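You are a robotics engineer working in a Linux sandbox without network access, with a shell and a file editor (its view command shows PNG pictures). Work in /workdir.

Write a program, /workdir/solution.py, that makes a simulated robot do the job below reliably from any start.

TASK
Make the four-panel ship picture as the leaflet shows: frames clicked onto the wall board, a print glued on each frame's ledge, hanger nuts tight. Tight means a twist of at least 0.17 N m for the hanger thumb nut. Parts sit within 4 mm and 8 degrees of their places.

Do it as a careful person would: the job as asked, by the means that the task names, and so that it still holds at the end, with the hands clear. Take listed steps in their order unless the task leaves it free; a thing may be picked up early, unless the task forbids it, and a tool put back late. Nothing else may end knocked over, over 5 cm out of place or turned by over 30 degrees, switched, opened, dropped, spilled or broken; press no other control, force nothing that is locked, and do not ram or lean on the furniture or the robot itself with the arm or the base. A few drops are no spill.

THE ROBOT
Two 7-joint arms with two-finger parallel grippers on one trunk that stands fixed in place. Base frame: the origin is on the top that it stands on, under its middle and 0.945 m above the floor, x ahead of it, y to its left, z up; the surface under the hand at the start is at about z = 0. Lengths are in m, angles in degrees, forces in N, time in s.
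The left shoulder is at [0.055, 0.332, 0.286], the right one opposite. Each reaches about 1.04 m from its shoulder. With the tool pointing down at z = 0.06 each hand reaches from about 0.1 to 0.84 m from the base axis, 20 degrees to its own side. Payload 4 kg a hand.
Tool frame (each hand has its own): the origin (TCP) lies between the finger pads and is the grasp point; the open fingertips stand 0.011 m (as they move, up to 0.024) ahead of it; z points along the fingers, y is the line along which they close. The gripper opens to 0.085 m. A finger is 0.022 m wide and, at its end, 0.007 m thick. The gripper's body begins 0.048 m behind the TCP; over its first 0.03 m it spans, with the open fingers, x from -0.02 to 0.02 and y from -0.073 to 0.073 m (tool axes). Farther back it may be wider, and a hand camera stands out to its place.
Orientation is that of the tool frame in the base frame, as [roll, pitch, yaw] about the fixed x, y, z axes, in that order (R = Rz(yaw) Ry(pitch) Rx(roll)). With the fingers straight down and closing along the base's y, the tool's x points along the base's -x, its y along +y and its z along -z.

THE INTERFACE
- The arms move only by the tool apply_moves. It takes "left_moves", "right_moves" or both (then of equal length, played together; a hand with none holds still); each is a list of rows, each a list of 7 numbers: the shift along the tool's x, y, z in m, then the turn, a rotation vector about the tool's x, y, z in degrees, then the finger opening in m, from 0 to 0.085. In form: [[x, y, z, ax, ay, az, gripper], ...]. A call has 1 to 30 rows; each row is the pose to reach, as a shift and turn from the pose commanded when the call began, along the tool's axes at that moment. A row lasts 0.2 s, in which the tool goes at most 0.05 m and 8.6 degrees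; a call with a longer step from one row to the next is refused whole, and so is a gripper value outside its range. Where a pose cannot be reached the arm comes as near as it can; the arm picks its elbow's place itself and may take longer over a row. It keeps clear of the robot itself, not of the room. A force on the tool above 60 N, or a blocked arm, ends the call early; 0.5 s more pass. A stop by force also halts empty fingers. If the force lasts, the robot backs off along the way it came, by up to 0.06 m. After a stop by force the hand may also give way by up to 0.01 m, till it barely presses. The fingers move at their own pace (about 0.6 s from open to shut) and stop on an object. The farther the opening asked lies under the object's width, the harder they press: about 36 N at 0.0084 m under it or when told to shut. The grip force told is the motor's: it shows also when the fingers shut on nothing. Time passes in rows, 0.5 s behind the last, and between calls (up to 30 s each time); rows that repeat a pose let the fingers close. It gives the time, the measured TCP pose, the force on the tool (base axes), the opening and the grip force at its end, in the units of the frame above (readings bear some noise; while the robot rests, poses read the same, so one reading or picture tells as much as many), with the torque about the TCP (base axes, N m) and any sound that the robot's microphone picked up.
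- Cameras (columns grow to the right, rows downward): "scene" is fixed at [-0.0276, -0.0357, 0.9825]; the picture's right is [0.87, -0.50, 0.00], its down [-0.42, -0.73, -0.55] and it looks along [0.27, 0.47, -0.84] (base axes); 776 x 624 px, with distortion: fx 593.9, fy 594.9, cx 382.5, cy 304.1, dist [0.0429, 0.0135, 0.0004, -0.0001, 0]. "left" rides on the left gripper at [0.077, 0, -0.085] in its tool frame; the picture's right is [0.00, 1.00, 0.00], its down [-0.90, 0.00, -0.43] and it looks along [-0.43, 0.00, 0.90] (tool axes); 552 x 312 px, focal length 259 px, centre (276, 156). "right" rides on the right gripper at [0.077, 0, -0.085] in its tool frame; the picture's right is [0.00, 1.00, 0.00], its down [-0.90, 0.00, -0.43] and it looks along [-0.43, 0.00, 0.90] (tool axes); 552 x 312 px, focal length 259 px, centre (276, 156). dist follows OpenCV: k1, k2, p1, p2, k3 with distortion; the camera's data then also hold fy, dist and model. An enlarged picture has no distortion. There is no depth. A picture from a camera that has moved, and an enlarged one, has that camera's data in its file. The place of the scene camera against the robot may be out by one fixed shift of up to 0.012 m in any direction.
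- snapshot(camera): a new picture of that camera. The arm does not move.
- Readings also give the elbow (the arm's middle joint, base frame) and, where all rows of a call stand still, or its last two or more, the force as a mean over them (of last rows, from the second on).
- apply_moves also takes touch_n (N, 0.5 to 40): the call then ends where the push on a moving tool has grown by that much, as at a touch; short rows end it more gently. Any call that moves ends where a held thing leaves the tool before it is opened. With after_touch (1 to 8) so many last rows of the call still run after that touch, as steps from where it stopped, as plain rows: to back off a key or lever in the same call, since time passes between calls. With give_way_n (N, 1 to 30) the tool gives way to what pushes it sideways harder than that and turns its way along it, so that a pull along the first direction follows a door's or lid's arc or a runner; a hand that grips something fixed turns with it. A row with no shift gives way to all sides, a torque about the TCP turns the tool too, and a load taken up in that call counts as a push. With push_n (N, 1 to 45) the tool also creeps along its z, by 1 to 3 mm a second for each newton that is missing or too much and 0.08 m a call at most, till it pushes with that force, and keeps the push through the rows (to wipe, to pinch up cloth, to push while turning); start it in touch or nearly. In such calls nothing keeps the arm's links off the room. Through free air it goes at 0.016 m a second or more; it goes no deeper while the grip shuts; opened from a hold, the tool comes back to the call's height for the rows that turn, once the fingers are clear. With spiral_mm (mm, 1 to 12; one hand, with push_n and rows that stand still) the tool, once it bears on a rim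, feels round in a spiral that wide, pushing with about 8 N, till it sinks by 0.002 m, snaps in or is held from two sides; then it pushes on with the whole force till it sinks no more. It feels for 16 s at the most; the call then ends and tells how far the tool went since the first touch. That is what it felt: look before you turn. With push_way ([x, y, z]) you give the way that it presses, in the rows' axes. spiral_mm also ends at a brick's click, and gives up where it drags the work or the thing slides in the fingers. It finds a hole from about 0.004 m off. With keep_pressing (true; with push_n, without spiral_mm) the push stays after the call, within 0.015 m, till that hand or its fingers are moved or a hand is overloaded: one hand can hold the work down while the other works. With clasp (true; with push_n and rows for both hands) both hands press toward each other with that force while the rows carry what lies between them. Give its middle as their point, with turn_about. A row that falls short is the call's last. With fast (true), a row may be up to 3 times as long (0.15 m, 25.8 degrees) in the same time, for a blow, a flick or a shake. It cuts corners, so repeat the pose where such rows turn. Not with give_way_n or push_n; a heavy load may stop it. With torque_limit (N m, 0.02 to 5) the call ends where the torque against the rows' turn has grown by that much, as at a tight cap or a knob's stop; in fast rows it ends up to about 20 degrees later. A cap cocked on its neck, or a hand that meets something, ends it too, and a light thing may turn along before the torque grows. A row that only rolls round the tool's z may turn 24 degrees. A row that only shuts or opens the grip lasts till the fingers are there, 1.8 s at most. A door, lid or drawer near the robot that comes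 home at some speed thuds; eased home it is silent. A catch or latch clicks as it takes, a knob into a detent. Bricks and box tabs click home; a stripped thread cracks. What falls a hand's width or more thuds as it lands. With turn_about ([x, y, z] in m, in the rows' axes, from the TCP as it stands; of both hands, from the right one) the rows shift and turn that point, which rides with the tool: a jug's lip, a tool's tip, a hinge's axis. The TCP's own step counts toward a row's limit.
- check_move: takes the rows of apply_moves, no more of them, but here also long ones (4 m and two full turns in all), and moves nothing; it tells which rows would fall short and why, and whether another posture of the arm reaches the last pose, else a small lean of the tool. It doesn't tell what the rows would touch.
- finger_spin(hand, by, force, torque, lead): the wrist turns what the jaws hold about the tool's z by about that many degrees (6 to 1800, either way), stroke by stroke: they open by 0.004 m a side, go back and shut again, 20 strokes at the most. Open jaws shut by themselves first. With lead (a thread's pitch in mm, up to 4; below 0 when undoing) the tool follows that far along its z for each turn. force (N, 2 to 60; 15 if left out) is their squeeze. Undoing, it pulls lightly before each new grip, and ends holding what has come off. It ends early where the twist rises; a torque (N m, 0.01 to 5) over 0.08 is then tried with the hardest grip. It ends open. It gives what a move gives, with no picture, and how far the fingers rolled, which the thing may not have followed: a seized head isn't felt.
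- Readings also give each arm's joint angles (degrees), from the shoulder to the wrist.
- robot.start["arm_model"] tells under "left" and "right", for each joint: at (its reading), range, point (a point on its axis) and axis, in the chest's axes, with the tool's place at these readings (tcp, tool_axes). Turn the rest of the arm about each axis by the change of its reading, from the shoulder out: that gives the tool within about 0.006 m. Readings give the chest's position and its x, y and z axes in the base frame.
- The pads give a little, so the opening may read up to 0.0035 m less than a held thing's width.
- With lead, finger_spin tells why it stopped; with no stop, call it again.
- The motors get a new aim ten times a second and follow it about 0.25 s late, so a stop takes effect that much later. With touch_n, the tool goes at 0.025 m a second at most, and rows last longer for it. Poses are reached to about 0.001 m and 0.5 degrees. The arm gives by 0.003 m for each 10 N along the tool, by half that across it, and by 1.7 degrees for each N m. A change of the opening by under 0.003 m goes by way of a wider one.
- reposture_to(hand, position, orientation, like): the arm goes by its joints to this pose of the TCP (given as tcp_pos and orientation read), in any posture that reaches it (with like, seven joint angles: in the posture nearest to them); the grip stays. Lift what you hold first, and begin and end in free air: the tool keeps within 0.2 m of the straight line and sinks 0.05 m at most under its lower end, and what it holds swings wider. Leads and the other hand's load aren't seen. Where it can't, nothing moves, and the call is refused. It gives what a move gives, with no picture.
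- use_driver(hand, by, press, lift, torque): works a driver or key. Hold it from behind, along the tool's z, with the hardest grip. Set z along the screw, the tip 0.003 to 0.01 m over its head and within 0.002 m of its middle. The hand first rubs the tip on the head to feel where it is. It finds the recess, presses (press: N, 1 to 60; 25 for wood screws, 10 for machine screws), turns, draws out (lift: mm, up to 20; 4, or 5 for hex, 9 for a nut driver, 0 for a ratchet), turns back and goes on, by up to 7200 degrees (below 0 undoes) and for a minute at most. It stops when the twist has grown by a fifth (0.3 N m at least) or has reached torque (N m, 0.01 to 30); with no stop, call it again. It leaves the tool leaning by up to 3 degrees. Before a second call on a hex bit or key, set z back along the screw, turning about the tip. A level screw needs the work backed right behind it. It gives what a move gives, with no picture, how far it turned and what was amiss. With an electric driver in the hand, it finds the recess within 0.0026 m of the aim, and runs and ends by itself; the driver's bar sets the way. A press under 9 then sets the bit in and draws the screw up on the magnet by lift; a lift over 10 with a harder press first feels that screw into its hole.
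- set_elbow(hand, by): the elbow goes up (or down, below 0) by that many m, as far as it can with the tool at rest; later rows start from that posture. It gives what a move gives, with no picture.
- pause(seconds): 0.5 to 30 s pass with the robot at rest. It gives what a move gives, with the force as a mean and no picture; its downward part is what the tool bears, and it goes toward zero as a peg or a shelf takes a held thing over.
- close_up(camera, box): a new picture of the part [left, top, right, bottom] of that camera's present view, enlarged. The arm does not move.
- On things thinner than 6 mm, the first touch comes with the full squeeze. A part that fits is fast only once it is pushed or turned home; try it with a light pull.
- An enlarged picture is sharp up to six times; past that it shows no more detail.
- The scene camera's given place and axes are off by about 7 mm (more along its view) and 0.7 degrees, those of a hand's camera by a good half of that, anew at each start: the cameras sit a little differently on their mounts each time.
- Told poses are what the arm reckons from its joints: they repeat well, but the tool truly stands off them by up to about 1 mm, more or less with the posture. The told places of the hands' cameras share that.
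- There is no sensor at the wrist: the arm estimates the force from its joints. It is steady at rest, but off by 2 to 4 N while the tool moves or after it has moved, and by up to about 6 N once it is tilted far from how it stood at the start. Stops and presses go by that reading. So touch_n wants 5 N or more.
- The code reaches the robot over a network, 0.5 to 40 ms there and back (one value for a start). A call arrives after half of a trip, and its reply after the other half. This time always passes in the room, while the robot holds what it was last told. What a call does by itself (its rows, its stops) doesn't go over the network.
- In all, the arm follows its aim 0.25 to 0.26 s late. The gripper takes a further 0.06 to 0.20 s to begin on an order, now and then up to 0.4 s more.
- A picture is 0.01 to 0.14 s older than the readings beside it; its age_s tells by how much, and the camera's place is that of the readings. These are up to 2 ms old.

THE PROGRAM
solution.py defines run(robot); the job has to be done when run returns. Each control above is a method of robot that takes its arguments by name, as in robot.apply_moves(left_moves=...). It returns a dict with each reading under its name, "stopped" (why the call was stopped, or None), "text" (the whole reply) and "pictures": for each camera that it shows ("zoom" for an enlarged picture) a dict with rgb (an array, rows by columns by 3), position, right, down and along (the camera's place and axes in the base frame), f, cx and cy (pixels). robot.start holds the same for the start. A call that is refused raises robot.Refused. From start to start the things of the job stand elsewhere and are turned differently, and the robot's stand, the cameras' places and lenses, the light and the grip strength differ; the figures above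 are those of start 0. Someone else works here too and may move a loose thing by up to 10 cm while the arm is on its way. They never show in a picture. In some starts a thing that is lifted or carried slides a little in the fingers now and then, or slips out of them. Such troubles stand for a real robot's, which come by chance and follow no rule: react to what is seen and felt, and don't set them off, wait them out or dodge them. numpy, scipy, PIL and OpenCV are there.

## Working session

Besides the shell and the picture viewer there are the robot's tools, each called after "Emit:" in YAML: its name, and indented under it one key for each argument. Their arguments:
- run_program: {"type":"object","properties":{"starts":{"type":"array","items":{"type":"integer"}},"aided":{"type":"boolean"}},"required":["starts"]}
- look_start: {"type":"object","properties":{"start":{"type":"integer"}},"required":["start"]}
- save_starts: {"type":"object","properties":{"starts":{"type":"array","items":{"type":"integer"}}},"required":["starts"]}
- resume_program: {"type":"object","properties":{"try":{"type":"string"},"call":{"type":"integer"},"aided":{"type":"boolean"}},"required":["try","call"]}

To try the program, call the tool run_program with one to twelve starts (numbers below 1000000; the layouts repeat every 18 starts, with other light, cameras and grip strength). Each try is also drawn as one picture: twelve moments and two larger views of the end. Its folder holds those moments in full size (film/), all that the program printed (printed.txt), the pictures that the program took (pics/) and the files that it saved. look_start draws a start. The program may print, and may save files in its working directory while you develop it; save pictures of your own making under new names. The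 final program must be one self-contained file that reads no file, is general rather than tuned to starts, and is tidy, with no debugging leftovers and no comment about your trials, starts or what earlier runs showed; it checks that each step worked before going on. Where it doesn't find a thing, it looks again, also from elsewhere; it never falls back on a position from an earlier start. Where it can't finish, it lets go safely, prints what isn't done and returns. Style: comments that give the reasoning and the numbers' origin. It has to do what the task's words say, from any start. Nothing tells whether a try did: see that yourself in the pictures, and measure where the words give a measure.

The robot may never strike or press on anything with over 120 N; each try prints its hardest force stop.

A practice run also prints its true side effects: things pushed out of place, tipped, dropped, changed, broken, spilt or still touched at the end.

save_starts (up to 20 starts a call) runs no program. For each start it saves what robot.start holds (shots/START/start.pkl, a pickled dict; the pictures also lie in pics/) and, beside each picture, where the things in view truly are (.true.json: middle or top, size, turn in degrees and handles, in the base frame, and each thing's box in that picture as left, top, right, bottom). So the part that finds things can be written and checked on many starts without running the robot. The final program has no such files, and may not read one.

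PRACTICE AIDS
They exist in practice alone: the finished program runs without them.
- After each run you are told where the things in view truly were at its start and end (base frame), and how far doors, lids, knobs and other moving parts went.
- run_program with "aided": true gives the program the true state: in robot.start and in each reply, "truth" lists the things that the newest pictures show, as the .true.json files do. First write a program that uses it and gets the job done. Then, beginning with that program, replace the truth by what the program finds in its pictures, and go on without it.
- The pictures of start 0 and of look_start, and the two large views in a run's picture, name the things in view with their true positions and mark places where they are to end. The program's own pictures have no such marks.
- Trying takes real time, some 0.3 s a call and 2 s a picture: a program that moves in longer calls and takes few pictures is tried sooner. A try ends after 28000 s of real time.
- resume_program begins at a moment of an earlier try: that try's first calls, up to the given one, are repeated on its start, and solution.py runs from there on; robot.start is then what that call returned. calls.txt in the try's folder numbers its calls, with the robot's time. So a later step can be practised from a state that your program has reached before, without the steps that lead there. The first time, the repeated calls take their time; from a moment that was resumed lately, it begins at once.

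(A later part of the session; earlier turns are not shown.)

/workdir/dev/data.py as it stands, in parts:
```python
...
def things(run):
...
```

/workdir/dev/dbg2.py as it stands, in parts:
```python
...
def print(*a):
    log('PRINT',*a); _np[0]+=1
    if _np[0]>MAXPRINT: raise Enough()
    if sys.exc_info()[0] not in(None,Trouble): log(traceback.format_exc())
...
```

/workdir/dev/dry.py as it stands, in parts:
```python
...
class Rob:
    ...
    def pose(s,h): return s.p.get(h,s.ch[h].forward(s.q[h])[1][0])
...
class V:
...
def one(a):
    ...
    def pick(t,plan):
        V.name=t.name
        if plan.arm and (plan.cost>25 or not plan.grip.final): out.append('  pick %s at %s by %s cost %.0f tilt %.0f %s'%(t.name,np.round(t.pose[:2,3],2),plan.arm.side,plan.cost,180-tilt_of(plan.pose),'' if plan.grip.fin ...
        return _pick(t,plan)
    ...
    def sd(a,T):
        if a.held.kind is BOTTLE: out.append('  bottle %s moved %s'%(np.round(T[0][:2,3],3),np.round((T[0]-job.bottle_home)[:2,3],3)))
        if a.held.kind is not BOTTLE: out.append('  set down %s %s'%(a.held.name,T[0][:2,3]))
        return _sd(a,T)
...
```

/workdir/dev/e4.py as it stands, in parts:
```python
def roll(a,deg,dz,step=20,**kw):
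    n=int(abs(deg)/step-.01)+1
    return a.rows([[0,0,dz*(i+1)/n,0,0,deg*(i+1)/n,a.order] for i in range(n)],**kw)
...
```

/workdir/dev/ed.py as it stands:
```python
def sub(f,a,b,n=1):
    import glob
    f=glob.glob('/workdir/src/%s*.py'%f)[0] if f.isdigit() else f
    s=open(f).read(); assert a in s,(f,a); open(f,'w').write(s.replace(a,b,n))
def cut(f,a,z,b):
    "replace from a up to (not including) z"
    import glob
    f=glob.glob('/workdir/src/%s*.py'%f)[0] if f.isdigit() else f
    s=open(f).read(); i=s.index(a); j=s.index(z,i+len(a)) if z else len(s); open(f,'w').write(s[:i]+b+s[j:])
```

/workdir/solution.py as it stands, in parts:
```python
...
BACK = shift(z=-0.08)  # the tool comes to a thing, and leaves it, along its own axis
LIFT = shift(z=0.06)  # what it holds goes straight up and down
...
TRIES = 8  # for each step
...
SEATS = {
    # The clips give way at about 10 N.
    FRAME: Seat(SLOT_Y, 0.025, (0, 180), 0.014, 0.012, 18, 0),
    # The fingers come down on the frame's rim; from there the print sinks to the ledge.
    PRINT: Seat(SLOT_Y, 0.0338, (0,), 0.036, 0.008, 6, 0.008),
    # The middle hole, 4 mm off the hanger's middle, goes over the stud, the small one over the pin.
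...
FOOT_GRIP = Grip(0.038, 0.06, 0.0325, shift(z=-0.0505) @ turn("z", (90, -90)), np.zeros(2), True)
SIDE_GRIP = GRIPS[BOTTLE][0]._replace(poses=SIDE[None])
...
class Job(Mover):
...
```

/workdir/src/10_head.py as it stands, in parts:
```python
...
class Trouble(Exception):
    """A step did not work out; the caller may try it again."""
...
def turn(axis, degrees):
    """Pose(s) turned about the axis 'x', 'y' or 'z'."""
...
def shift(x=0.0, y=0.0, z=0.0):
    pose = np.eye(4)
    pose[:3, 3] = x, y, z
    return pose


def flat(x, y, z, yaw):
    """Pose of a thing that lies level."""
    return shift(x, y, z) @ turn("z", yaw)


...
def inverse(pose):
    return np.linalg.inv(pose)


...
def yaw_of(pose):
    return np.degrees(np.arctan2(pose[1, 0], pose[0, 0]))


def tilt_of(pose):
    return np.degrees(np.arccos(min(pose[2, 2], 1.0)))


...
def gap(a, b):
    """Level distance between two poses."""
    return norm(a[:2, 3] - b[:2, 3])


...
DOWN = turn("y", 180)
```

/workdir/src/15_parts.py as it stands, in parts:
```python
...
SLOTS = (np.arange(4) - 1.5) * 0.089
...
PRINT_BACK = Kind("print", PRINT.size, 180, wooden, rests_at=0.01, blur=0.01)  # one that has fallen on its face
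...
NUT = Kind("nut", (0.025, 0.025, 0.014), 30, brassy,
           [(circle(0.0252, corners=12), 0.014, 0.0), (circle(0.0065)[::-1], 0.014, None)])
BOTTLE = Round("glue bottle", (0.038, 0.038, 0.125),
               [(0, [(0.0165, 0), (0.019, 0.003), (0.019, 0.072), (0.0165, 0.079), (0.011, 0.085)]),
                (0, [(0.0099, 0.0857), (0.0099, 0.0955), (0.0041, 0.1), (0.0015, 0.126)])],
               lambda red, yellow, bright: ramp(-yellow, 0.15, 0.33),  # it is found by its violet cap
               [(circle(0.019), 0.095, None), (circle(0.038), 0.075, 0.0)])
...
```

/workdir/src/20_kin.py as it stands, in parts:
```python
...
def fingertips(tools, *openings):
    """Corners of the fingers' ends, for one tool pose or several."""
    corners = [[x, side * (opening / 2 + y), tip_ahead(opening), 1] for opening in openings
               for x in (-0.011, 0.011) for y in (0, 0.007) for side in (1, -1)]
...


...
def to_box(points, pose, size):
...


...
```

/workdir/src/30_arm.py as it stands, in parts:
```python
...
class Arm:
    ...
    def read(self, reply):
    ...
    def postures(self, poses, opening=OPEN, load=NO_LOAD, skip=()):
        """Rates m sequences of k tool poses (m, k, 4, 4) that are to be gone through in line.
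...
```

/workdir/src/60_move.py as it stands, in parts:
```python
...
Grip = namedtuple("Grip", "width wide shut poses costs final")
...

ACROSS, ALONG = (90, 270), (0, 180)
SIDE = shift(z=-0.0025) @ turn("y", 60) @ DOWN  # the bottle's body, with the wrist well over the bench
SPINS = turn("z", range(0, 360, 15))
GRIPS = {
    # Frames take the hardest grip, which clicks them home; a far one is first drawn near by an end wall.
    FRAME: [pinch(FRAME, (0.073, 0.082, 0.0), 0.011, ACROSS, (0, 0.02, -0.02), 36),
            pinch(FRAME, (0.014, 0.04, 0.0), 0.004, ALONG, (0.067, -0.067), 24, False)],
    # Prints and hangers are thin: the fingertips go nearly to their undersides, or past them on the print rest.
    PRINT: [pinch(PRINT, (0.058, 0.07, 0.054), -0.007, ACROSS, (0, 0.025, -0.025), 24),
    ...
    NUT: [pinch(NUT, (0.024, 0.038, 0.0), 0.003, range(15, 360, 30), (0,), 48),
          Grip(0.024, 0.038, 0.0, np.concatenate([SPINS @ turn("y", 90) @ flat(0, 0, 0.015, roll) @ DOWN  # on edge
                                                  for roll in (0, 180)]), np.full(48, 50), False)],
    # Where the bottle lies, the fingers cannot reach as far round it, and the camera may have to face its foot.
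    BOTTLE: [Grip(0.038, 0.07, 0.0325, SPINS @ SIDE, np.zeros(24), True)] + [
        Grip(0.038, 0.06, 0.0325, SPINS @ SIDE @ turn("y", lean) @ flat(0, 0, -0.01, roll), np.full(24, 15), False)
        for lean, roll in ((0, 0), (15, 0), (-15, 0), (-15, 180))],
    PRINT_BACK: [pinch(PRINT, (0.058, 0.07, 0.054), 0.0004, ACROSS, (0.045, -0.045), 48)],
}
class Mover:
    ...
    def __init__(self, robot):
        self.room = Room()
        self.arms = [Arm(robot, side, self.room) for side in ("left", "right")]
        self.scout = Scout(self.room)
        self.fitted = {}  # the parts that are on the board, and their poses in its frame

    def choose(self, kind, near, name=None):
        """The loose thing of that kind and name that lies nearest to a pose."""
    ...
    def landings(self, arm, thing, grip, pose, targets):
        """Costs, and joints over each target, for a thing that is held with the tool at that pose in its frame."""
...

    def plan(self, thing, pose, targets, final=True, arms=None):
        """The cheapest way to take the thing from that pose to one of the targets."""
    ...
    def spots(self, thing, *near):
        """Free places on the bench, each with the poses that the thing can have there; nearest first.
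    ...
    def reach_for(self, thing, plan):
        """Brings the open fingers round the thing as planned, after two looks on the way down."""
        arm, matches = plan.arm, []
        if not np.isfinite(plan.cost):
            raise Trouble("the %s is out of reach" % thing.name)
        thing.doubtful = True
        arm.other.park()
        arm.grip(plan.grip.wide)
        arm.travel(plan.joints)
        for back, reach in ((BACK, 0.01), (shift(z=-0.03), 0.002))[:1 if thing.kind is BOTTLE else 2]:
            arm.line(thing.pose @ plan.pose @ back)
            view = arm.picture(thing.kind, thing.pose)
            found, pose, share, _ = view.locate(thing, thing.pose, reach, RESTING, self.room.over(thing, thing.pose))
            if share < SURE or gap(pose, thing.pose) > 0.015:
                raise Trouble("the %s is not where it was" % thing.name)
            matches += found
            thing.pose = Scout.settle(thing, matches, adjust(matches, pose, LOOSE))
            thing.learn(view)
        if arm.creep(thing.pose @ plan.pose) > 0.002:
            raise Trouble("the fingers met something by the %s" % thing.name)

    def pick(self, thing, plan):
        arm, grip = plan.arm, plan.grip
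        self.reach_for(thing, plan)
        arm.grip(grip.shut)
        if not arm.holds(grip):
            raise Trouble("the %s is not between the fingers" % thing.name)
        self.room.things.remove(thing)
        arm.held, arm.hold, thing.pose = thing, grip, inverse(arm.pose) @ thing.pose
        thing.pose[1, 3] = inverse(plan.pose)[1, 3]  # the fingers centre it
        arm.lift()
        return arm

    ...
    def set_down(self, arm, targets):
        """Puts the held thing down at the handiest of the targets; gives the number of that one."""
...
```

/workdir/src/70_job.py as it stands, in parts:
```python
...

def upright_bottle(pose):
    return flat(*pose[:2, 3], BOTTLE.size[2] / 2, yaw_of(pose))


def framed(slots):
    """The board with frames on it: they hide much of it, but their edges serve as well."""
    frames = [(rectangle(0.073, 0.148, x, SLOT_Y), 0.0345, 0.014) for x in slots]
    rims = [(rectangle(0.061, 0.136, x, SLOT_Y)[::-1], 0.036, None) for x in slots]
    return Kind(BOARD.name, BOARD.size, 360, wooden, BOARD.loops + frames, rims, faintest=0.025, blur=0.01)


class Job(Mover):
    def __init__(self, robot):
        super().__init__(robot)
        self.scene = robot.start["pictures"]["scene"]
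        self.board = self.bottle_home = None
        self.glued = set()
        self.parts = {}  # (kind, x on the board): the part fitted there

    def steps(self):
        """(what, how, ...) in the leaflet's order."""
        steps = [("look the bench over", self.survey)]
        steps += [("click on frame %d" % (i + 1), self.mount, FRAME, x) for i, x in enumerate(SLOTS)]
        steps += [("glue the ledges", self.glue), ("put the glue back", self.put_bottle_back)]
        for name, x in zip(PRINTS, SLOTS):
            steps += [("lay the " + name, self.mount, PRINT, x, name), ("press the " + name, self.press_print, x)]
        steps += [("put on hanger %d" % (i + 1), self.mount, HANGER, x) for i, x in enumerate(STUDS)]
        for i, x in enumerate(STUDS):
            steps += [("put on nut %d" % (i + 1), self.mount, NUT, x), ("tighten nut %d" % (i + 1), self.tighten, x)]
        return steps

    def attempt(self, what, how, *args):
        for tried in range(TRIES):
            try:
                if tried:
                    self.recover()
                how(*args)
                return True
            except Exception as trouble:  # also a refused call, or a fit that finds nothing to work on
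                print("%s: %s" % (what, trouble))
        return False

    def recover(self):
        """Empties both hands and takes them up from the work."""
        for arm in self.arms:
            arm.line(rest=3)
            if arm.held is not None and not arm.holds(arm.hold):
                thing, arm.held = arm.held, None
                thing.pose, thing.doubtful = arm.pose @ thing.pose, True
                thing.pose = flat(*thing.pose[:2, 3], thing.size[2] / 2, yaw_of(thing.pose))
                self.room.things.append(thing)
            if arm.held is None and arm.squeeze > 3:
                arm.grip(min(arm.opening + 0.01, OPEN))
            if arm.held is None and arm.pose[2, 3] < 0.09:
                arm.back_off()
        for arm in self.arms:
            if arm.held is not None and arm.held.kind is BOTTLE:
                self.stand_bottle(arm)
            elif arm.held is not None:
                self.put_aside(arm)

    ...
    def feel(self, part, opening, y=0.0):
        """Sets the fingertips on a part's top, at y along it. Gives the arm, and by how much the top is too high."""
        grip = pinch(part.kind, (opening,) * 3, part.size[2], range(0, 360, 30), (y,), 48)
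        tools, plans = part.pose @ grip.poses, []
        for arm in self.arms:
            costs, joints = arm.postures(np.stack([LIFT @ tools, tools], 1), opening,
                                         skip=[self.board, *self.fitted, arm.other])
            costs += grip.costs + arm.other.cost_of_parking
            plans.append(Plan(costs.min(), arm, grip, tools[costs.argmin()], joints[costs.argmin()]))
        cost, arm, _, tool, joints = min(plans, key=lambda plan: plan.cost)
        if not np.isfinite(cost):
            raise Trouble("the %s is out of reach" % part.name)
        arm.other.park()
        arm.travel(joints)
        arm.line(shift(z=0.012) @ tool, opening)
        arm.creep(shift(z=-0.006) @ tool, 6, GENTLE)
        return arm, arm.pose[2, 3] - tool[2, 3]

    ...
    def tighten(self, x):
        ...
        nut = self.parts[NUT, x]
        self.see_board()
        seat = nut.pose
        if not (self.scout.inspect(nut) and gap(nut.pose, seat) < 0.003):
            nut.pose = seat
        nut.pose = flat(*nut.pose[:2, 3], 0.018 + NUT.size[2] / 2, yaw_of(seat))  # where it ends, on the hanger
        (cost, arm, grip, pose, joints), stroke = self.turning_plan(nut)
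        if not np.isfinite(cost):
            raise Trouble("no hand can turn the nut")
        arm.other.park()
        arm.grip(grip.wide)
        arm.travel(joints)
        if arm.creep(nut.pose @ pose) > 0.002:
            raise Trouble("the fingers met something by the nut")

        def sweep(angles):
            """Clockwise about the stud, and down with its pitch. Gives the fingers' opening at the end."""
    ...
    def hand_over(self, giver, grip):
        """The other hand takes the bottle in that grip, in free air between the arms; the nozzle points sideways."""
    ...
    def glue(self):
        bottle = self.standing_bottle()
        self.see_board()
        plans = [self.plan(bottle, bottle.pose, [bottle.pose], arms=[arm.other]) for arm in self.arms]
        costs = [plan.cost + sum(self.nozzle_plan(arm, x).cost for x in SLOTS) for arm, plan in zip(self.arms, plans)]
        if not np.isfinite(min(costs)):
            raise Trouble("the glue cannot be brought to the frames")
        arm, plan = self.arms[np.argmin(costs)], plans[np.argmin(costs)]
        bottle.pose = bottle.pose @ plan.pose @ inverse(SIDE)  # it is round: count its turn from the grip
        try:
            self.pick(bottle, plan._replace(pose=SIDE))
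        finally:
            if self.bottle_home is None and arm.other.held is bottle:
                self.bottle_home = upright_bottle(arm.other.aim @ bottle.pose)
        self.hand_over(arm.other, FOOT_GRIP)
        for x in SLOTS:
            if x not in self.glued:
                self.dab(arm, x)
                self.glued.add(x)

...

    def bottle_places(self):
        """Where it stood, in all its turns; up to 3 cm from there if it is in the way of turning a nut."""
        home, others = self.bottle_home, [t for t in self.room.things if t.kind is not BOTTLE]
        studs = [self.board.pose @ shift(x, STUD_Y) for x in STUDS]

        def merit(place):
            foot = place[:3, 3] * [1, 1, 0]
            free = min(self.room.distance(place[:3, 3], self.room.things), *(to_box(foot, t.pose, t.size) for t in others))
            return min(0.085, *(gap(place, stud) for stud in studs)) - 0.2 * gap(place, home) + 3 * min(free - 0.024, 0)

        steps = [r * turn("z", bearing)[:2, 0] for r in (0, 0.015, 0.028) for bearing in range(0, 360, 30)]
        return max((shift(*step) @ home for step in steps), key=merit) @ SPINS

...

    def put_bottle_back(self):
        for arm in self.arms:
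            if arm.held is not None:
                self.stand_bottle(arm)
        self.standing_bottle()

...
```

```bash
cd /workdir && cat src/10_head.py | sed -n 1,91p; cat src/30_arm.py
```

```text
"""Builds the four-panel ship picture: frames, glue, prints, hangers, nuts.

Lengths are in m, angles in degrees, forces in N. A pose is a 4 x 4 matrix in the base frame.
"""
import itertools
from collections import Counter, namedtuple
from functools import cached_property

import cv2
import numpy as np
from scipy import ndimage
from scipy.optimize import least_squares
from scipy.spatial.transform import Rotation

UP = np.array([0.0, 0.0, 1.0])


class Trouble(Exception):
    """A step did not work out; the caller may try it again."""


# ---------------------------------------------------------------- poses

def turn(axis, degrees):
    """Pose(s) turned about the axis 'x', 'y' or 'z'."""
    angle = np.radians(np.asarray(degrees, float))
    i, j = {"x": (1, 2), "y": (2, 0), "z": (0, 1)}[axis]
    pose = np.tile(np.eye(4), angle.shape + (1, 1))
    pose[..., i, i] = pose[..., j, j] = np.cos(angle)
    pose[..., j, i] = np.sin(angle)
    pose[..., i, j] = -np.sin(angle)
    return pose


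def shift(x=0.0, y=0.0, z=0.0):
    pose = np.eye(4)
    pose[:3, 3] = x, y, z
    return pose


def flat(x, y, z, yaw):
    """Pose of a thing that lies level."""
    return shift(x, y, z) @ turn("z", yaw)


def pose_of(position, rotation):
    pose = shift(*position)
    pose[:3, :3] = rotation
    return pose


def inverse(pose):
    return np.linalg.inv(pose)


def carry(pose, points):
    """Points given in the pose's own frame, in the frame that the pose is given in."""
    return np.asarray(points, float) @ pose[:3, :3].T + pose[:3, 3]


def yaw_of(pose):
    return np.degrees(np.arctan2(pose[1, 0], pose[0, 0]))


def tilt_of(pose):
    return np.degrees(np.arccos(min(pose[2, 2], 1.0)))


def level(pose):
    return flat(*pose[:3, 3], yaw_of(pose))


def wrap(degrees, period=360.0):
    return (degrees + period / 2) % period - period / 2


def rotvec_of(pose):
    return Rotation.from_matrix(pose[:3, :3]).as_rotvec(degrees=True)


def norm(vectors):
    return np.linalg.norm(vectors, axis=-1)


def gap(a, b):
    """Level distance between two poses."""
    return norm(a[:2, 3] - b[:2, 3])


# Tool pointing straight down, closing along y, its camera on the -x side.
DOWN = turn("y", 180)


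# ---------------------------------------------------------------- moving an arm

OPEN = 0.085
BACK = shift(z=-0.08)  # the tool comes to a thing, and leaves it, along its own axis
LIFT = shift(z=0.06)  # what it holds goes straight up and down
GENTLE = 0.0015  # a row's length where a touch is meant: the stop comes 0.25 s late, and each mm adds 3 N
WORK_MARGIN = 0.009  # free distance asked of a working pose
WAY_MARGIN = 0.025  # and of the way there
CAMERA = shift(0.077, 0, -0.0844) @ turn("y", -25.5) @ turn("z", 90)  # in the tool frame
JOINT_WEIGHTS = np.array([1, 1, 1, 1, 0.6, 0.8, 0.4])  # what a degree of each joint costs


class Arm:
    def __init__(self, robot, side, room):
        self.robot, self.side, self.room = robot, side, room
        self.chain = Chain(robot.start, side)
        outward = np.sign(self.chain.foot[1])
        self.home = np.array([70 * outward, -5, 0, 100, 0, 85, 70 * outward]) * self.chain.signs
        self.mount = np.eye(4)  # where the camera truly sits, from where it is told to
        self.tint = None  # the bench's colour in that camera
        self.held = None  # the thing between the fingers; its pose is then given in the tool frame
        self.hold = None  # the Grip that it is held in
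        self.bias = np.zeros(3)  # from the TCP as it is read to where the camera's told place has it
        self.read(robot.start)
        self.aim = self.pose  # the pose last commanded: rows count from it
        self.order = OPEN  # the opening last commanded
        room.arms.append(self)

    def read(self, reply):
        rotation = Rotation.from_euler("xyz", reply[self.side + "_orientation"], degrees=True)
        self.pose = pose_of(reply[self.side + "_tcp_pos"] + self.bias, rotation.as_matrix())
        self.joints = np.array(reply[self.side + "_joint angles"], float)
        self.opening = reply[self.side + "_gripper_width"]
        self.squeeze = reply[self.side + "_grip_force"]
        self.text = reply["text"]
        return reply

    @property
    def other(self):
        return next(arm for arm in self.room.arms if arm is not self)

    @property
    def load(self):
        return NO_LOAD if self.held is None else box_balls(self.held.pose, self.held.size)

    @property
    def cost_of_parking(self):
        return 0.03 * np.abs(self.joints - self.home) @ JOINT_WEIGHTS

    def capsules(self, joints):
        places, tool = (a[0] for a in self.chain.forward(joints))
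        return ((places[0] * [1, 1, 0], places[1], 0.055), (places[1], places[3], 0.07),
                (places[3], places[5], 0.07), (places[5], tool[:3, 3], 0.11))

    def postures(self, poses, opening=OPEN, load=NO_LOAD, skip=()):
        """Rates m sequences of k tool poses (m, k, 4, 4) that are to be gone through in line.

        Gives each one's cost (inf if it cannot be done) and the best joints for its first pose.
        """
        poses = np.asarray(poses)
        elbows, flips = np.repeat(Chain.ELBOWS, 2), np.tile([1.0, -1.0], len(Chain.ELBOWS))
        joints = self.chain.solve(poses[:, None], elbows[:, None], flips[:, None])
        slack = self.chain.slack(joints).min(-1)
        good = slack > 4
        good &= (np.abs(np.diff(np.nan_to_num(joints), axis=2)) < 70).all((2, 3))
        free = np.zeros(good.shape)
        if good.any():
            free[good] = self.room.clearance(self, joints[good].reshape(-1, 7), hand_balls(opening, load),
                                             True, skip).reshape(good.sum(), -1).min(1)
        way = np.abs(np.nan_to_num(joints[:, :, 0]) - self.joints) @ JOINT_WEIGHTS
        cost = (0.03 * way + 0.08 * np.abs(elbows) + 0.6 * np.maximum(15 - slack, 0)
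                + 500 * np.maximum(WAY_MARGIN - free, 0))
        cost[~good | (free < WORK_MARGIN)] = np.inf
        best, each = cost.argmin(1), np.arange(len(poses))
        return cost[each, best], joints[each, best, 0]

    def route(self, goal):
        """Postures between which straight moves of the joints lead to the goal in free air."""
        balls = hand_balls(self.opening, self.load)
        start = self.joints
        ends = np.minimum(self.room.clearance(self, [start, goal], balls) - 0.003, WAY_MARGIN)

        def free(froms, tos):
            # Near either end the way may be as tight as that end is.
            part = np.linspace(0, 1, 26)[:, None]
            joints = (froms[:, None] + part * (tos - froms)[:, None]).reshape(-1, 7)
            eased = [e + 0.001 * np.maximum(np.abs(joints - q).max(1) - 8, 0)
                     for e, q in zip(ends, (start, goal))]
            need = np.minimum(np.minimum(*eased), WAY_MARGIN)
            return (self.room.clearance(self, joints, balls) >= need).reshape(len(froms), -1).all(1)

        def length(*vias):
            """In degrees. A load is kept low, where a fall does no harm: 0.1 m of height count as 60."""
            way = norm(np.diff([start, *vias, goal], axis=0) * JOINT_WEIGHTS).sum()
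            return way if self.held is None else way + 600 * max(heights[via.tobytes()] for via in vias)

        if free(start[None], goal[None])[0]:
            return [goal]
        random = np.random.default_rng(0)
        for spread in (12, 25, 45, 70):
            vias = start + random.random((150, 1)) * (goal - start) + random.normal(0, spread, (150, 7))
            vias = np.clip(vias, self.chain.limits[:, 0] + 8, self.chain.limits[:, 1] - 8)
            vias = vias[(self.room.clearance(self, vias, balls) > WAY_MARGIN) & (vias[:, 3] > 20)]
            if not len(vias):
                continue
            heights = {via.tobytes(): z for via, z in zip(vias, self.chain.forward(vias)[1][:, 2, 3])}
            out = free(np.tile(start, (len(vias), 1)), vias)
            home = free(vias, np.tile(goal, (len(vias), 1)))
            if (out & home).any():
                return [min(vias[out & home], key=length), goal]
            pairs = sorted(itertools.product(vias[out], vias[home]), key=lambda pair: length(*pair))[:200]
            if pairs:
                joined = free(*np.swapaxes(pairs, 0, 1))
                if joined.any():
                    return [*pairs[joined.argmax()], goal]
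        raise Trouble("no free way for the %s arm" % self.side)

    def hop(self, goal):
        """One straight move of the joints, halved while it is more than reposture_to takes."""
        part = np.linspace(0, 1, 13)[:, None]
        tool = self.chain.forward(self.joints + part * (goal - self.joints))[1]
        path = tool[:, :3, 3]
        bulge = norm(path - path[0] - part * (path[-1] - path[0])).max()
        sag = min(path[0, 2], path[-1, 2]) - path[:, 2].min()
        size = np.abs((goal - self.joints) * JOINT_WEIGHTS).max()
        if bulge < 0.12 and sag < 0.03 and size < 75:
            try:
                angles = Rotation.from_matrix(tool[-1, :3, :3]).as_euler("xyz", degrees=True)
                reply = self.read(self.robot.reposture_to(
                    hand=self.side, position=(path[-1] - self.bias).tolist(),
                    orientation=angles.tolist(), like=goal.tolist()))
            except self.robot.Refused as refusal:
                if size < 15:
                    raise Trouble("a move of the %s arm was refused: %s" % (self.side, refusal))
            else:
                self.aim = self.pose if reply["stopped"] else tool[-1]
                if reply["stopped"]:
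                    raise Trouble("the %s arm was stopped: %s" % (self.side, reply["stopped"]))
                return
        self.hop((self.joints + goal) / 2)
        self.hop(goal)

    def travel(self, goal):
        """Goes to a posture; fingers and load first come straight up from between the things."""
        balls = hand_balls(self.opening, self.load)
        lowest = (carry(self.pose, balls[:, :3])[:, 2] - balls[:, 3]).min()
        if lowest < Room.CLUTTER:
            self.line(shift(z=Room.CLUTTER + 0.02 - lowest) @ self.aim)
        if np.abs(goal - self.joints).max() > 0.3:
            for joints in self.route(goal):
                self.hop(joints)

    def rows(self, rows, **options):
        """Plays rows; gives why they were stopped, if they were."""
        reply = self.read(self.robot.apply_moves(**{self.side + "_moves": rows}, **options))
        self.order = rows[-1][6]
        if reply["stopped"] or "push_n" in options or "out of reach" in self.text:
            self.aim = self.pose
        else:
            last = Rotation.from_rotvec(rows[-1][3:6], degrees=True).as_matrix()
            self.aim = self.aim @ pose_of(rows[-1][:3], last)
        return reply["stopped"]

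    def line(self, pose=None, opening=None, step=0.03, rest=0, **options):
        """Takes the tool straight to a pose. With options a stop is told, otherwise it is trouble."""
        pose = self.aim if pose is None else pose
        opening = self.order if opening is None else opening
        while True:
            move = inverse(self.aim) @ pose
            whole = np.r_[move[:3, 3], rotvec_of(move)]
            count = int(max(norm(whole[:3]) / step, norm(whole[3:]) / 8) + 1)
            rows = [[*(whole * min((i + 1) / count, 1)).tolist(), float(opening)]
                    for i in range(count + rest)]
            stopped = self.rows(rows[:30], **options)
            if stopped and not options:
                raise Trouble("the %s arm was stopped: %s" % (self.side, stopped))
            if stopped or len(rows) <= 30 or "out of reach" in self.text:
                return stopped

    def through(self, poses, **options):
        """Plays up to 30 poses, a row each."""
        moves = inverse(self.aim) @ poses
        return self.rows([[*move[:3, 3].tolist(), *rotvec_of(move).tolist(), self.order] for move in moves], **options)

    def creep(self, pose, force=6, step=0.004):
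        """Goes slowly toward a pose; gives by how much it fell short, because it touched something."""
        stopped = self.line(pose, step=step, touch_n=force)
        if stopped and "as was asked" not in stopped:
            raise Trouble("the %s arm was stopped: %s" % (self.side, stopped))
        return norm((self.pose - pose)[:3, 3]) if stopped else 0.0

    def true_up(self, pose):
        """Friction leaves the tool up to 1 mm and half a degree off its aim; aims past the pose by that."""
        for _ in range(2):
            miss = inverse(self.pose) @ pose
            if gap(self.pose, pose) > 0.0005 or norm(rotvec_of(miss)) > 0.4:
                self.line(self.aim @ miss)

    def grip(self, opening):
        self.line(opening=opening)

    def holds(self, grip):
        """Whether the fingers have stopped on something as wide as the grip expects. The pads give 3.5 mm."""
        return max(grip.shut + 0.001, grip.width - 0.004) < self.opening < grip.width + 0.003

    def lift(self):
        self.line(LIFT @ self.aim)

    def press(self, force, pose=None, **options):
        """Bears straight down with a force, on the spot or along the way to a pose."""
        self.line(pose, step=0.001, push_n=force, push_way=(-self.pose[2, :3]).tolist(), **options)

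    def back_off(self):
        self.line(self.aim @ BACK)

    def park(self):
        """Folds the arm up on its own side, where it hides nothing and hinders nobody."""
        if np.abs(self.joints - self.home).max() > 10:
            self.travel(self.home)

    def picture(self, kind=None, pose=None):
        """A view through the hand camera; enlarged, if a thing is given, to that and 10 mm round it."""
        whole = self.robot.start["pictures"][self.side]
        size = frame = np.array(whole["rgb"].shape[1::-1])
        if kind is not None:
            corners = np.array(list(itertools.product((-1, 1), repeat=3))) * (kind.size / 2 + [0.01, 0.01, 0])
            seen = carry(inverse(self.pose @ CAMERA @ self.mount) @ pose, corners)
            pixels = np.clip(frame / 2 + whole["f"] * seen[:, :2] / np.maximum(seen[:, 2:], 0.01), 0, frame)
            size = np.clip((np.ptp(pixels, axis=0) / frame).max(), 1 / 6, 1) * frame
        if size[0] > 0.9 * frame[0]:
            view = View(self.robot.snapshot(camera=self.side)["pictures"][self.side], self)
        else:
            corner = np.clip((pixels.min(0) + pixels.max(0) - size) / 2, 0, frame - size)
            box = np.rint([*corner, *(corner + size)]).astype(int).tolist()
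            view = View(self.robot.close_up(camera=self.side, box=box)["pictures"]["zoom"], self)
        self.bias += 0.25 * (view.tool - self.pose)[:3, 3]
        self.pose = view.tool
        return view
```

```bash
cd /workdir && export OMP_NUM_THREADS=1 && python3 - <<'E'
import sys; sys.path.insert(0,'dev')
from ed import *
sub('10','''    """A step did not work out; the caller may try it again."""
''','''    """A step did not work out; the caller may try it again."""


class OutOfReach(Trouble):
    """No arm has the room for what is wanted."""
''')
sub('60','raise Trouble("the %s is out of reach" % thing.name)','raise OutOfReach("the %s is out of reach" % thing.name)')
sub('60','''        self.fitted = {}  # the parts that are on the board, and their poses in its frame
''','''        self.fitted = {}  # the parts that are on the board, and their poses in its frame
        self.origins = {}  # for each kind, where a thing of it was first taken up
''')
sub('60','''        self.room.things.remove(thing)
        arm.held''','''        self.room.things.remove(thing)
        self.origins.setdefault(thing.kind, thing.pose)
        arm.held''')
sub('70','raise Trouble("the %s is out of reach" % part.name)','raise OutOfReach("the %s is out of reach" % part.name)')
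sub('70','raise Trouble("no hand can turn the nut")','raise OutOfReach("no hand can turn the nut")')
cut('70','def upright_bottle(pose):','def framed','')
sub('70','self.board = self.bottle_home = None','self.board = None')
sub('70','''        return steps

''','''        return steps + [("leave the glue in its place", self.put_bottle_back)]

''')
cut('70','    def attempt(self','    def recover','''    def attempt(self, what, how, *args):
        crowded = False
        for tried in range(TRIES):
            try:
                if tried:
                    self.recover()
                if crowded:
                    self.move_bottle_away()
                how(*args)
                return True
            except Exception as trouble:  # also a refused call, or a fit that finds nothing to work on
                print("%s: %s" % (what, trouble))
                crowded = isinstance(trouble, OutOfReach) and not crowded
        return False

''')
cut('70','''        try:
            self.pick(bottle, plan._replace(pose=SIDE))''','''        for x in SLOTS:
            if x not in self.glued''','''        self.hand_over(self.pick(bottle, plan._replace(pose=SIDE)), FOOT_GRIP)
''')
cut('70','    def bottle_places(self):','    def put_bottle_back','''    def bottle_places(self, bottle):
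        """Where it belongs, in all its turns. Until it is first taken up, that is where it is."""
        home = self.origins.get(BOTTLE, bottle.pose)
        return flat(*home[:2, 3], BOTTLE.size[2] / 2, yaw_of(home)) @ SPINS

    def stand_bottle(self, arm):
        if arm.hold is FOOT_GRIP:
            self.hand_over(arm, SIDE_GRIP)
            arm = arm.other
        bottle, places = arm.held, self.bottle_places(arm.held)
        as_it_was = np.isfinite(self.landings(arm, bottle, arm.hold, inverse(bottle.pose), places[:1])[0][0])
        self.set_down(arm, places[:1] if as_it_was else places)
        bottle.doubtful = True

    def standing_bottle(self):
        """The bottle. If it has fallen over or is away from its place, it is first stood up there."""
        bottle = self.choose(BOTTLE, self.board.pose)
        places = self.bottle_places(bottle)
        if tilt_of(bottle.pose) < 15 and gap(bottle.pose, places[0]) < 0.03:
            return bottle
        self.stand_bottle(self.pick(bottle, self.plan(bottle, bottle.pose, places, False)))
        raise Trouble("the bottle did not stand in its place")

    def move_bottle_away(self):
        """The bottle alone is tall enough to bar a hand's way. It can wait where it is farthest from the work."""
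        bottle = self.choose(BOTTLE, self.board.pose)
        work = [thing for thing in self.room.things if thing.kind in SEATS or thing is self.board]
        places = [bottle.pose] + [spot[0] for spot in self.spots(bottle, bottle.pose)]
        place = max(places, key=lambda place: min(0.15, *(to_box(place[:3, 3], t.pose, t.size) for t in work)))
        if place is not bottle.pose:
            self.set_down(self.pick(bottle, self.plan(bottle, bottle.pose, place @ SPINS)), place @ SPINS)
            bottle.doubtful = True

''')
sub('dev/dry.py',"np.round((T[0]-job.bottle_home)[:2,3],3)","np.round((T[0]-job.origins[BOTTLE])[:2,3],3)")
E
time python3 dev/dry.py "[5,17,12,14]"
```

```text
5/0: sim 1142 cpu 22 [146, 43, 166, 175, 35] gluer 
  (made up glue bottle at [0.42 0.02])
  bottle [0.42 0.02] moved [0. 0.]
  pick stern print at [0.41 0.1 ] by left cost 30 tilt 12 
  set down stern print [0.34 0.74]
  pick stern print at [0.34 0.74] by left cost 29 tilt 12 
  pick nut at [0.17 0.34] by left cost 43 tilt 36 
  turn left cost 23 tilt 0 stroke 150
  put on nut 2: the nut is out of reach
  bottle [0.34 0.14] moved [-0.08  0.12]
  turn left cost 24 tilt 0 stroke 120
  leave the glue in its place: the bottle did not stand in its place
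17/0: sim 1151 cpu 21 [151, 43, 157, 186, 40] gluer 
  (made up glue bottle at [0.44 0.04])
  pick glue bottle at [0.44 0.04] by right cost 26 tilt 60 
  bottle [0.44 0.04] moved [0. 0.]
  lay the rock print: the rock print is out of reach
  bottle [0.42 0.28] moved [-0.02  0.24]
  turn left cost 20 tilt 0 stroke 150
  turn left cost 25 tilt 0 stroke 120
  leave the glue in its place: the bottle did not stand in its place
12/0: sim 1163 cpu 16 [140, 52, 158, 236, 0] gluer 
  pick frame at [0.21 0.36] by right cost 33 tilt 0 
  bottle [ 0.368 -0.218] moved [0. 0.]
  pick nut at [ 0.05 -0.25] by left cost 32 tilt 24 
  turn left cost 15 tilt 0 stroke 150
  pick nut at [ 0.47 -0.6 ] by right cost 33 tilt 12 
  turn left cost 60 tilt 12 stroke 60
14/0: sim 1064 cpu 16 [142, 46, 184, 156, 0] gluer 
  bottle [ 0.418 -0.06 ] moved [0. 0.]
  pick hanger at [0.32 0.44] by left cost 33 tilt 12 
  pick hanger at [0.15 0.41] by left cost 46 tilt 36 nonfinal
  set down hanger [0.18  0.098]
  turn right cost 32 tilt 12 stroke 90
  turn right cost 19 tilt 0 stroke 150
real	0m40.201s
user	1m13.337s
sys	0m2.801s
```

```bash
cd /workdir && export OMP_NUM_THREADS=1 && python3 - <<'E'
import sys; sys.path.insert(0,'dev')
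from ed import *
cut('70','    def standing_bottle(self):','    def move_bottle_away','''    def standing_bottle(self):
        """The bottle. If it has fallen over or is away from its place, it is first stood up there."""
        for _ in range(2):
            bottle = self.choose(BOTTLE, self.board.pose)
            places = self.bottle_places(bottle)
            if tilt_of(bottle.pose) < 15 and gap(bottle.pose, places[0]) < 0.03:
                return bottle
            self.stand_bottle(self.pick(bottle, self.plan(bottle, bottle.pose, places, False)))
        raise Trouble("the bottle does not stay in its place")

''')
E
cat > /tmp/t1.py <<'E'
import sys; sys.argv=['x']
__name__='x'
exec(open('/workdir/dev/dry.py').read())
import builtins
_to=Job.tip_over
def to(self,part):
    try: return _to(self,part)
    except OutOfReach:
        g=GRIPS[NUT][1]; tools=part.pose@g.poses; r=[]
        for arm in self.arms:
            under=self.room.under(part,part.pose)
            c,j=arm.postures(np.stack([tools @ BACK, tools, LIFT @ tools], 1), g.wide,skip=under+[arm.other])
            tips=fingertips(tools,g.wide,g.width); ok=tips[...,2].min(1)>-.0015
            r.append((np.isfinite(c).sum(),(np.isfinite(c)&ok).sum()))
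        builtins.print('nut',part.pose[:3,3],r,len(self.spots(part,part.pose)),[s[0][:2,3] for s in self.spots(part,part.pose)[:2]]); raise SystemExit
Job.tip_over=to
os.environ['SCEN']='edge'; os.environ['UNTIL']='put on nut 1'
_steps=Job.steps
Job.steps=lambda s:[x for x in _steps(s) if 'look' in x[0] or 'nut 1' in x[0] or 'hanger' in x[0]]
for n in range(18):
    try: r=one((n,0)); builtins.print(n,'ok' if 'FAILED' not in r else r)
    except SystemExit: pass
E
time python3 /tmp/t1.py
```

```text
0 ok
1 ok
nut [0.153  0.398  0.0125] [(np.int64(4), np.int64(0)), (np.int64(0), np.int64(0))] 6 [array([0.18 , 0.564]), array([0.16 , 0.644])]
3 ok
nut [0.05   0.476  0.0125] [(np.int64(4), np.int64(0)), (np.int64(0), np.int64(0))] 8 [array([0.06, 0.6 ]), array([0.12, 0.66])]
5 ok
nut [0.209  0.382  0.0125] [(np.int64(2), np.int64(0)), (np.int64(1), np.int64(0))] 8 [array([0.32 , 0.385]), array([0.12 , 0.685])]
nut [0.281  0.249  0.0125] [(np.int64(0), np.int64(0)), (np.int64(2), np.int64(0))] 7 [array([0.14 , 0.606]), array([0.16 , 0.686])]
nut [0.106  0.426  0.0125] [(np.int64(2), np.int64(0)), (np.int64(0), np.int64(0))] 6 [array([0.1 , 0.59]), array([0.04, 0.65])]
9 ok
nut [0.143  0.408  0.0125] [(np.int64(0), np.int64(0)), (np.int64(2), np.int64(0))] 9 [array([0.16 , 0.576]), array([0.1  , 0.636])]
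11 ok
nut [ 0.052  -0.252   0.0125] [(np.int64(0), np.int64(0)), (np.int64(0), np.int64(0))] 9 [array([ 0.32 , -0.309]), array([ 0.36 , -0.149])]
nut [0.145  0.456  0.0125] [(np.int64(4), np.int64(0)), (np.int64(0), np.int64(0))] 10 [array([0.16 , 0.576]), array([0.1  , 0.636])]
14 ok
nut [0.156  0.358  0.0125] [(np.int64(0), np.int64(0)), (np.int64(3), np.int64(0))] 9 [array([0.16, 0.57]), array([0.1 , 0.63])]
nut [0.165  0.507  0.0125] [(np.int64(2), np.int64(0)), (np.int64(0), np.int64(0))] 10 [array([0.16, 0.58]), array([0.1 , 0.64])]
17 ok
real	0m46.368s
user	0m44.611s
sys	0m1.448s
```

```bash
cd /workdir && export OMP_NUM_THREADS=1 && python3 - <<'E'
import sys; sys.path.insert(0,'dev')
from ed import *
cut('60','''          Grip(0.024, 0.038, 0.0, np.concatenate([SPINS @ turn("y", 90)''','    # Where the bottle lies','''          round_about((0.024, 0.038, 0.0), itertools.product((50, 70, 90, 110, 130), (0, 180)), 0.018, 50)],  # on edge
''')
cut('60','''    BOTTLE: [Grip(0.038, 0.07, 0.0325, SPINS @ SIDE''','    PRINT_BACK:','''    BOTTLE: [Grip(0.038, 0.07, 0.0325, SPINS @ SIDE, np.zeros(len(SPINS)), True),
             round_about((0.038, 0.06, 0.0325), ((60, 0), (45, 0), (75, 0), (75, 180)), 0.01, 15)],
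''')
sub('60','''ACROSS, ALONG = (90, 270), (0, 180)
SIDE = shift(z=-0.0025) @ turn("y", 60) @ DOWN  # the bottle's body, with the wrist well over the bench
SPINS = turn("z", range(0, 360, 15))
''','''def round_about(widths, ways, short, cost):
    """Grips on a round thing that has fallen over, from all round its axis, stopping that far short of it.

    A way is the hand's angle to that axis, and its roll.
    """
    poses = np.concatenate([SPINS @ turn("y", angle) @ flat(0, 0, short, roll) @ DOWN for angle, roll in ways])
    return Grip(*widths, poses, np.full(len(poses), cost), False)


ACROSS, ALONG = (90, 270), (0, 180)
SIDE = shift(z=-0.0025) @ turn("y", 60) @ DOWN  # the bottle's body, with the wrist well over the bench
SPINS = turn("z", range(0, 360, 15))
''')
E
time python3 /tmp/t1.py; SCEN=lie UNTIL="put the glue back" python3 dev/dry.py "range(18)" | grep -v "pick\|made up"
```

```text
0 ok
1 ok
2 ok
3 ok
nut [0.05   0.476  0.0125] [(np.int64(25), np.int64(1)), (np.int64(0), np.int64(0))] 8 [array([0.06, 0.6 ]), array([0.12, 0.66])]
5 ok
6 ok
nut [0.281  0.249  0.0125] [(np.int64(0), np.int64(0)), (np.int64(3), np.int64(1))] 7 [array([0.14 , 0.606]), array([0.16 , 0.686])]
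nut [0.106  0.426  0.0125] [(np.int64(13), np.int64(1)), (np.int64(1), np.int64(0))] 6 [array([0.1 , 0.59]), array([0.04, 0.65])]
9 ok
10 ok
11 ok
nut [ 0.052  -0.252   0.0125] [(np.int64(0), np.int64(0)), (np.int64(0), np.int64(0))] 9 [array([ 0.32 , -0.309]), array([ 0.36 , -0.149])]
nut [0.145  0.456  0.0125] [(np.int64(20), np.int64(1)), (np.int64(2), np.int64(1))] 10 [array([0.16 , 0.576]), array([0.1  , 0.636])]
14 ok
nut [0.156  0.358  0.0125] [(np.int64(9), np.int64(1)), (np.int64(5), np.int64(1))] 9 [array([0.16, 0.57]), array([0.1 , 0.63])]
16 ok
17 ok
0/0: sim 326 cpu 4 [138] gluer 
  lies at [0.32  0.24  0.019] nozzle 180
  bottle [0.381 0.228] moved [0. 0.]
1/0: sim 333 cpu 5 [145] gluer 
  lies at [0.14  0.579 0.019] nozzle 90
  bottle [0.375 0.217] moved [0. 0.]
2/0: sim 300 cpu 4 [142] gluer 
  lies at [0.3   0.544 0.055] nozzle -157
  put the glue back: the glue bottle is out of reach
  FAILED put the glue back
3/0: sim 347 cpu 5 [158] gluer 
  lies at [0.298 0.553 0.055] nozzle -162
  bottle [0.38 0.02] moved [0. 0.]
4/0: sim 311 cpu 4 [147] gluer 
  lies at [0.3   0.88  0.019] nozzle -120
  bottle [0.346 0.243] moved [0. 0.]
5/0: sim 318 cpu 5 [146] gluer 
  lies at [0.34  0.74  0.019] nozzle 180
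  bottle [0.42 0.02] moved [0. 0.]
6/0: sim 354 cpu 4 [154] gluer 
  lies at [0.12  0.745 0.019] nozzle -120
  bottle [0.336 0.289] moved [0. 0.]
7/0: sim 334 cpu 5 [138] gluer 
  set down frame [0.38  0.806]
  lies at [0.46  0.786 0.019] nozzle 150
  bottle [0.343 0.247] moved [0. 0.]
8/0: sim 322 cpu 4 [146] gluer 
  lies at [0.248 0.353 0.055] nozzle 25
  bottle [0.317 0.218] moved [0. 0.]
9/0: sim 312 cpu 4 [138] gluer 
  lies at [0.22  0.772 0.019] nozzle -150
  bottle [0.4   0.052] moved [0. 0.]
10/0: sim 310 cpu 4 [143] gluer 
  lies at [0.2   0.696 0.019] nozzle -150
  bottle [0.37 0.21] moved [0. 0.]
11/0: sim 338 cpu 4 [146] gluer 
  set down frame [0.44  0.815]
  lies at [0.222 0.495 0.055] nozzle -142
  bottle [0.294 0.283] moved [0. 0.]
12/0: sim 346 cpu 5 [140] gluer 
  lies at [ 0.201 -0.18   0.055] nozzle -17
  bottle [ 0.368 -0.218] moved [0. 0.]
13/0: sim 352 cpu 6 [141] gluer 
  set down frame [0.38  0.776]
  lies at [0.44  0.776 0.019] nozzle -150
  bottle [0.42  0.036] moved [0. 0.]
14/0: sim 307 cpu 5 [142] gluer 
  lies at [0.24  0.518 0.019] nozzle 180
  put the glue back: the glue bottle is out of reach
  FAILED put the glue back
15/0: sim 324 cpu 4 [148] gluer 
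  lies at [0.34  0.73  0.019] nozzle 180
  bottle [0.341 0.262] moved [0. 0.]
16/0: sim 350 cpu 6 [138] gluer 
  set down frame [0.42 0.78]
  lies at [0.32  0.24  0.019] nozzle 180
  bottle [0.349 0.252] moved [0. 0.]
17/0: sim 330 cpu 5 [151] gluer 
  lies at [0.32  0.74  0.019] nozzle 180
  bottle [0.44 0.04] moved [0. 0.]
real	0m53.876s
user	0m52.370s
sys	0m1.301s
```

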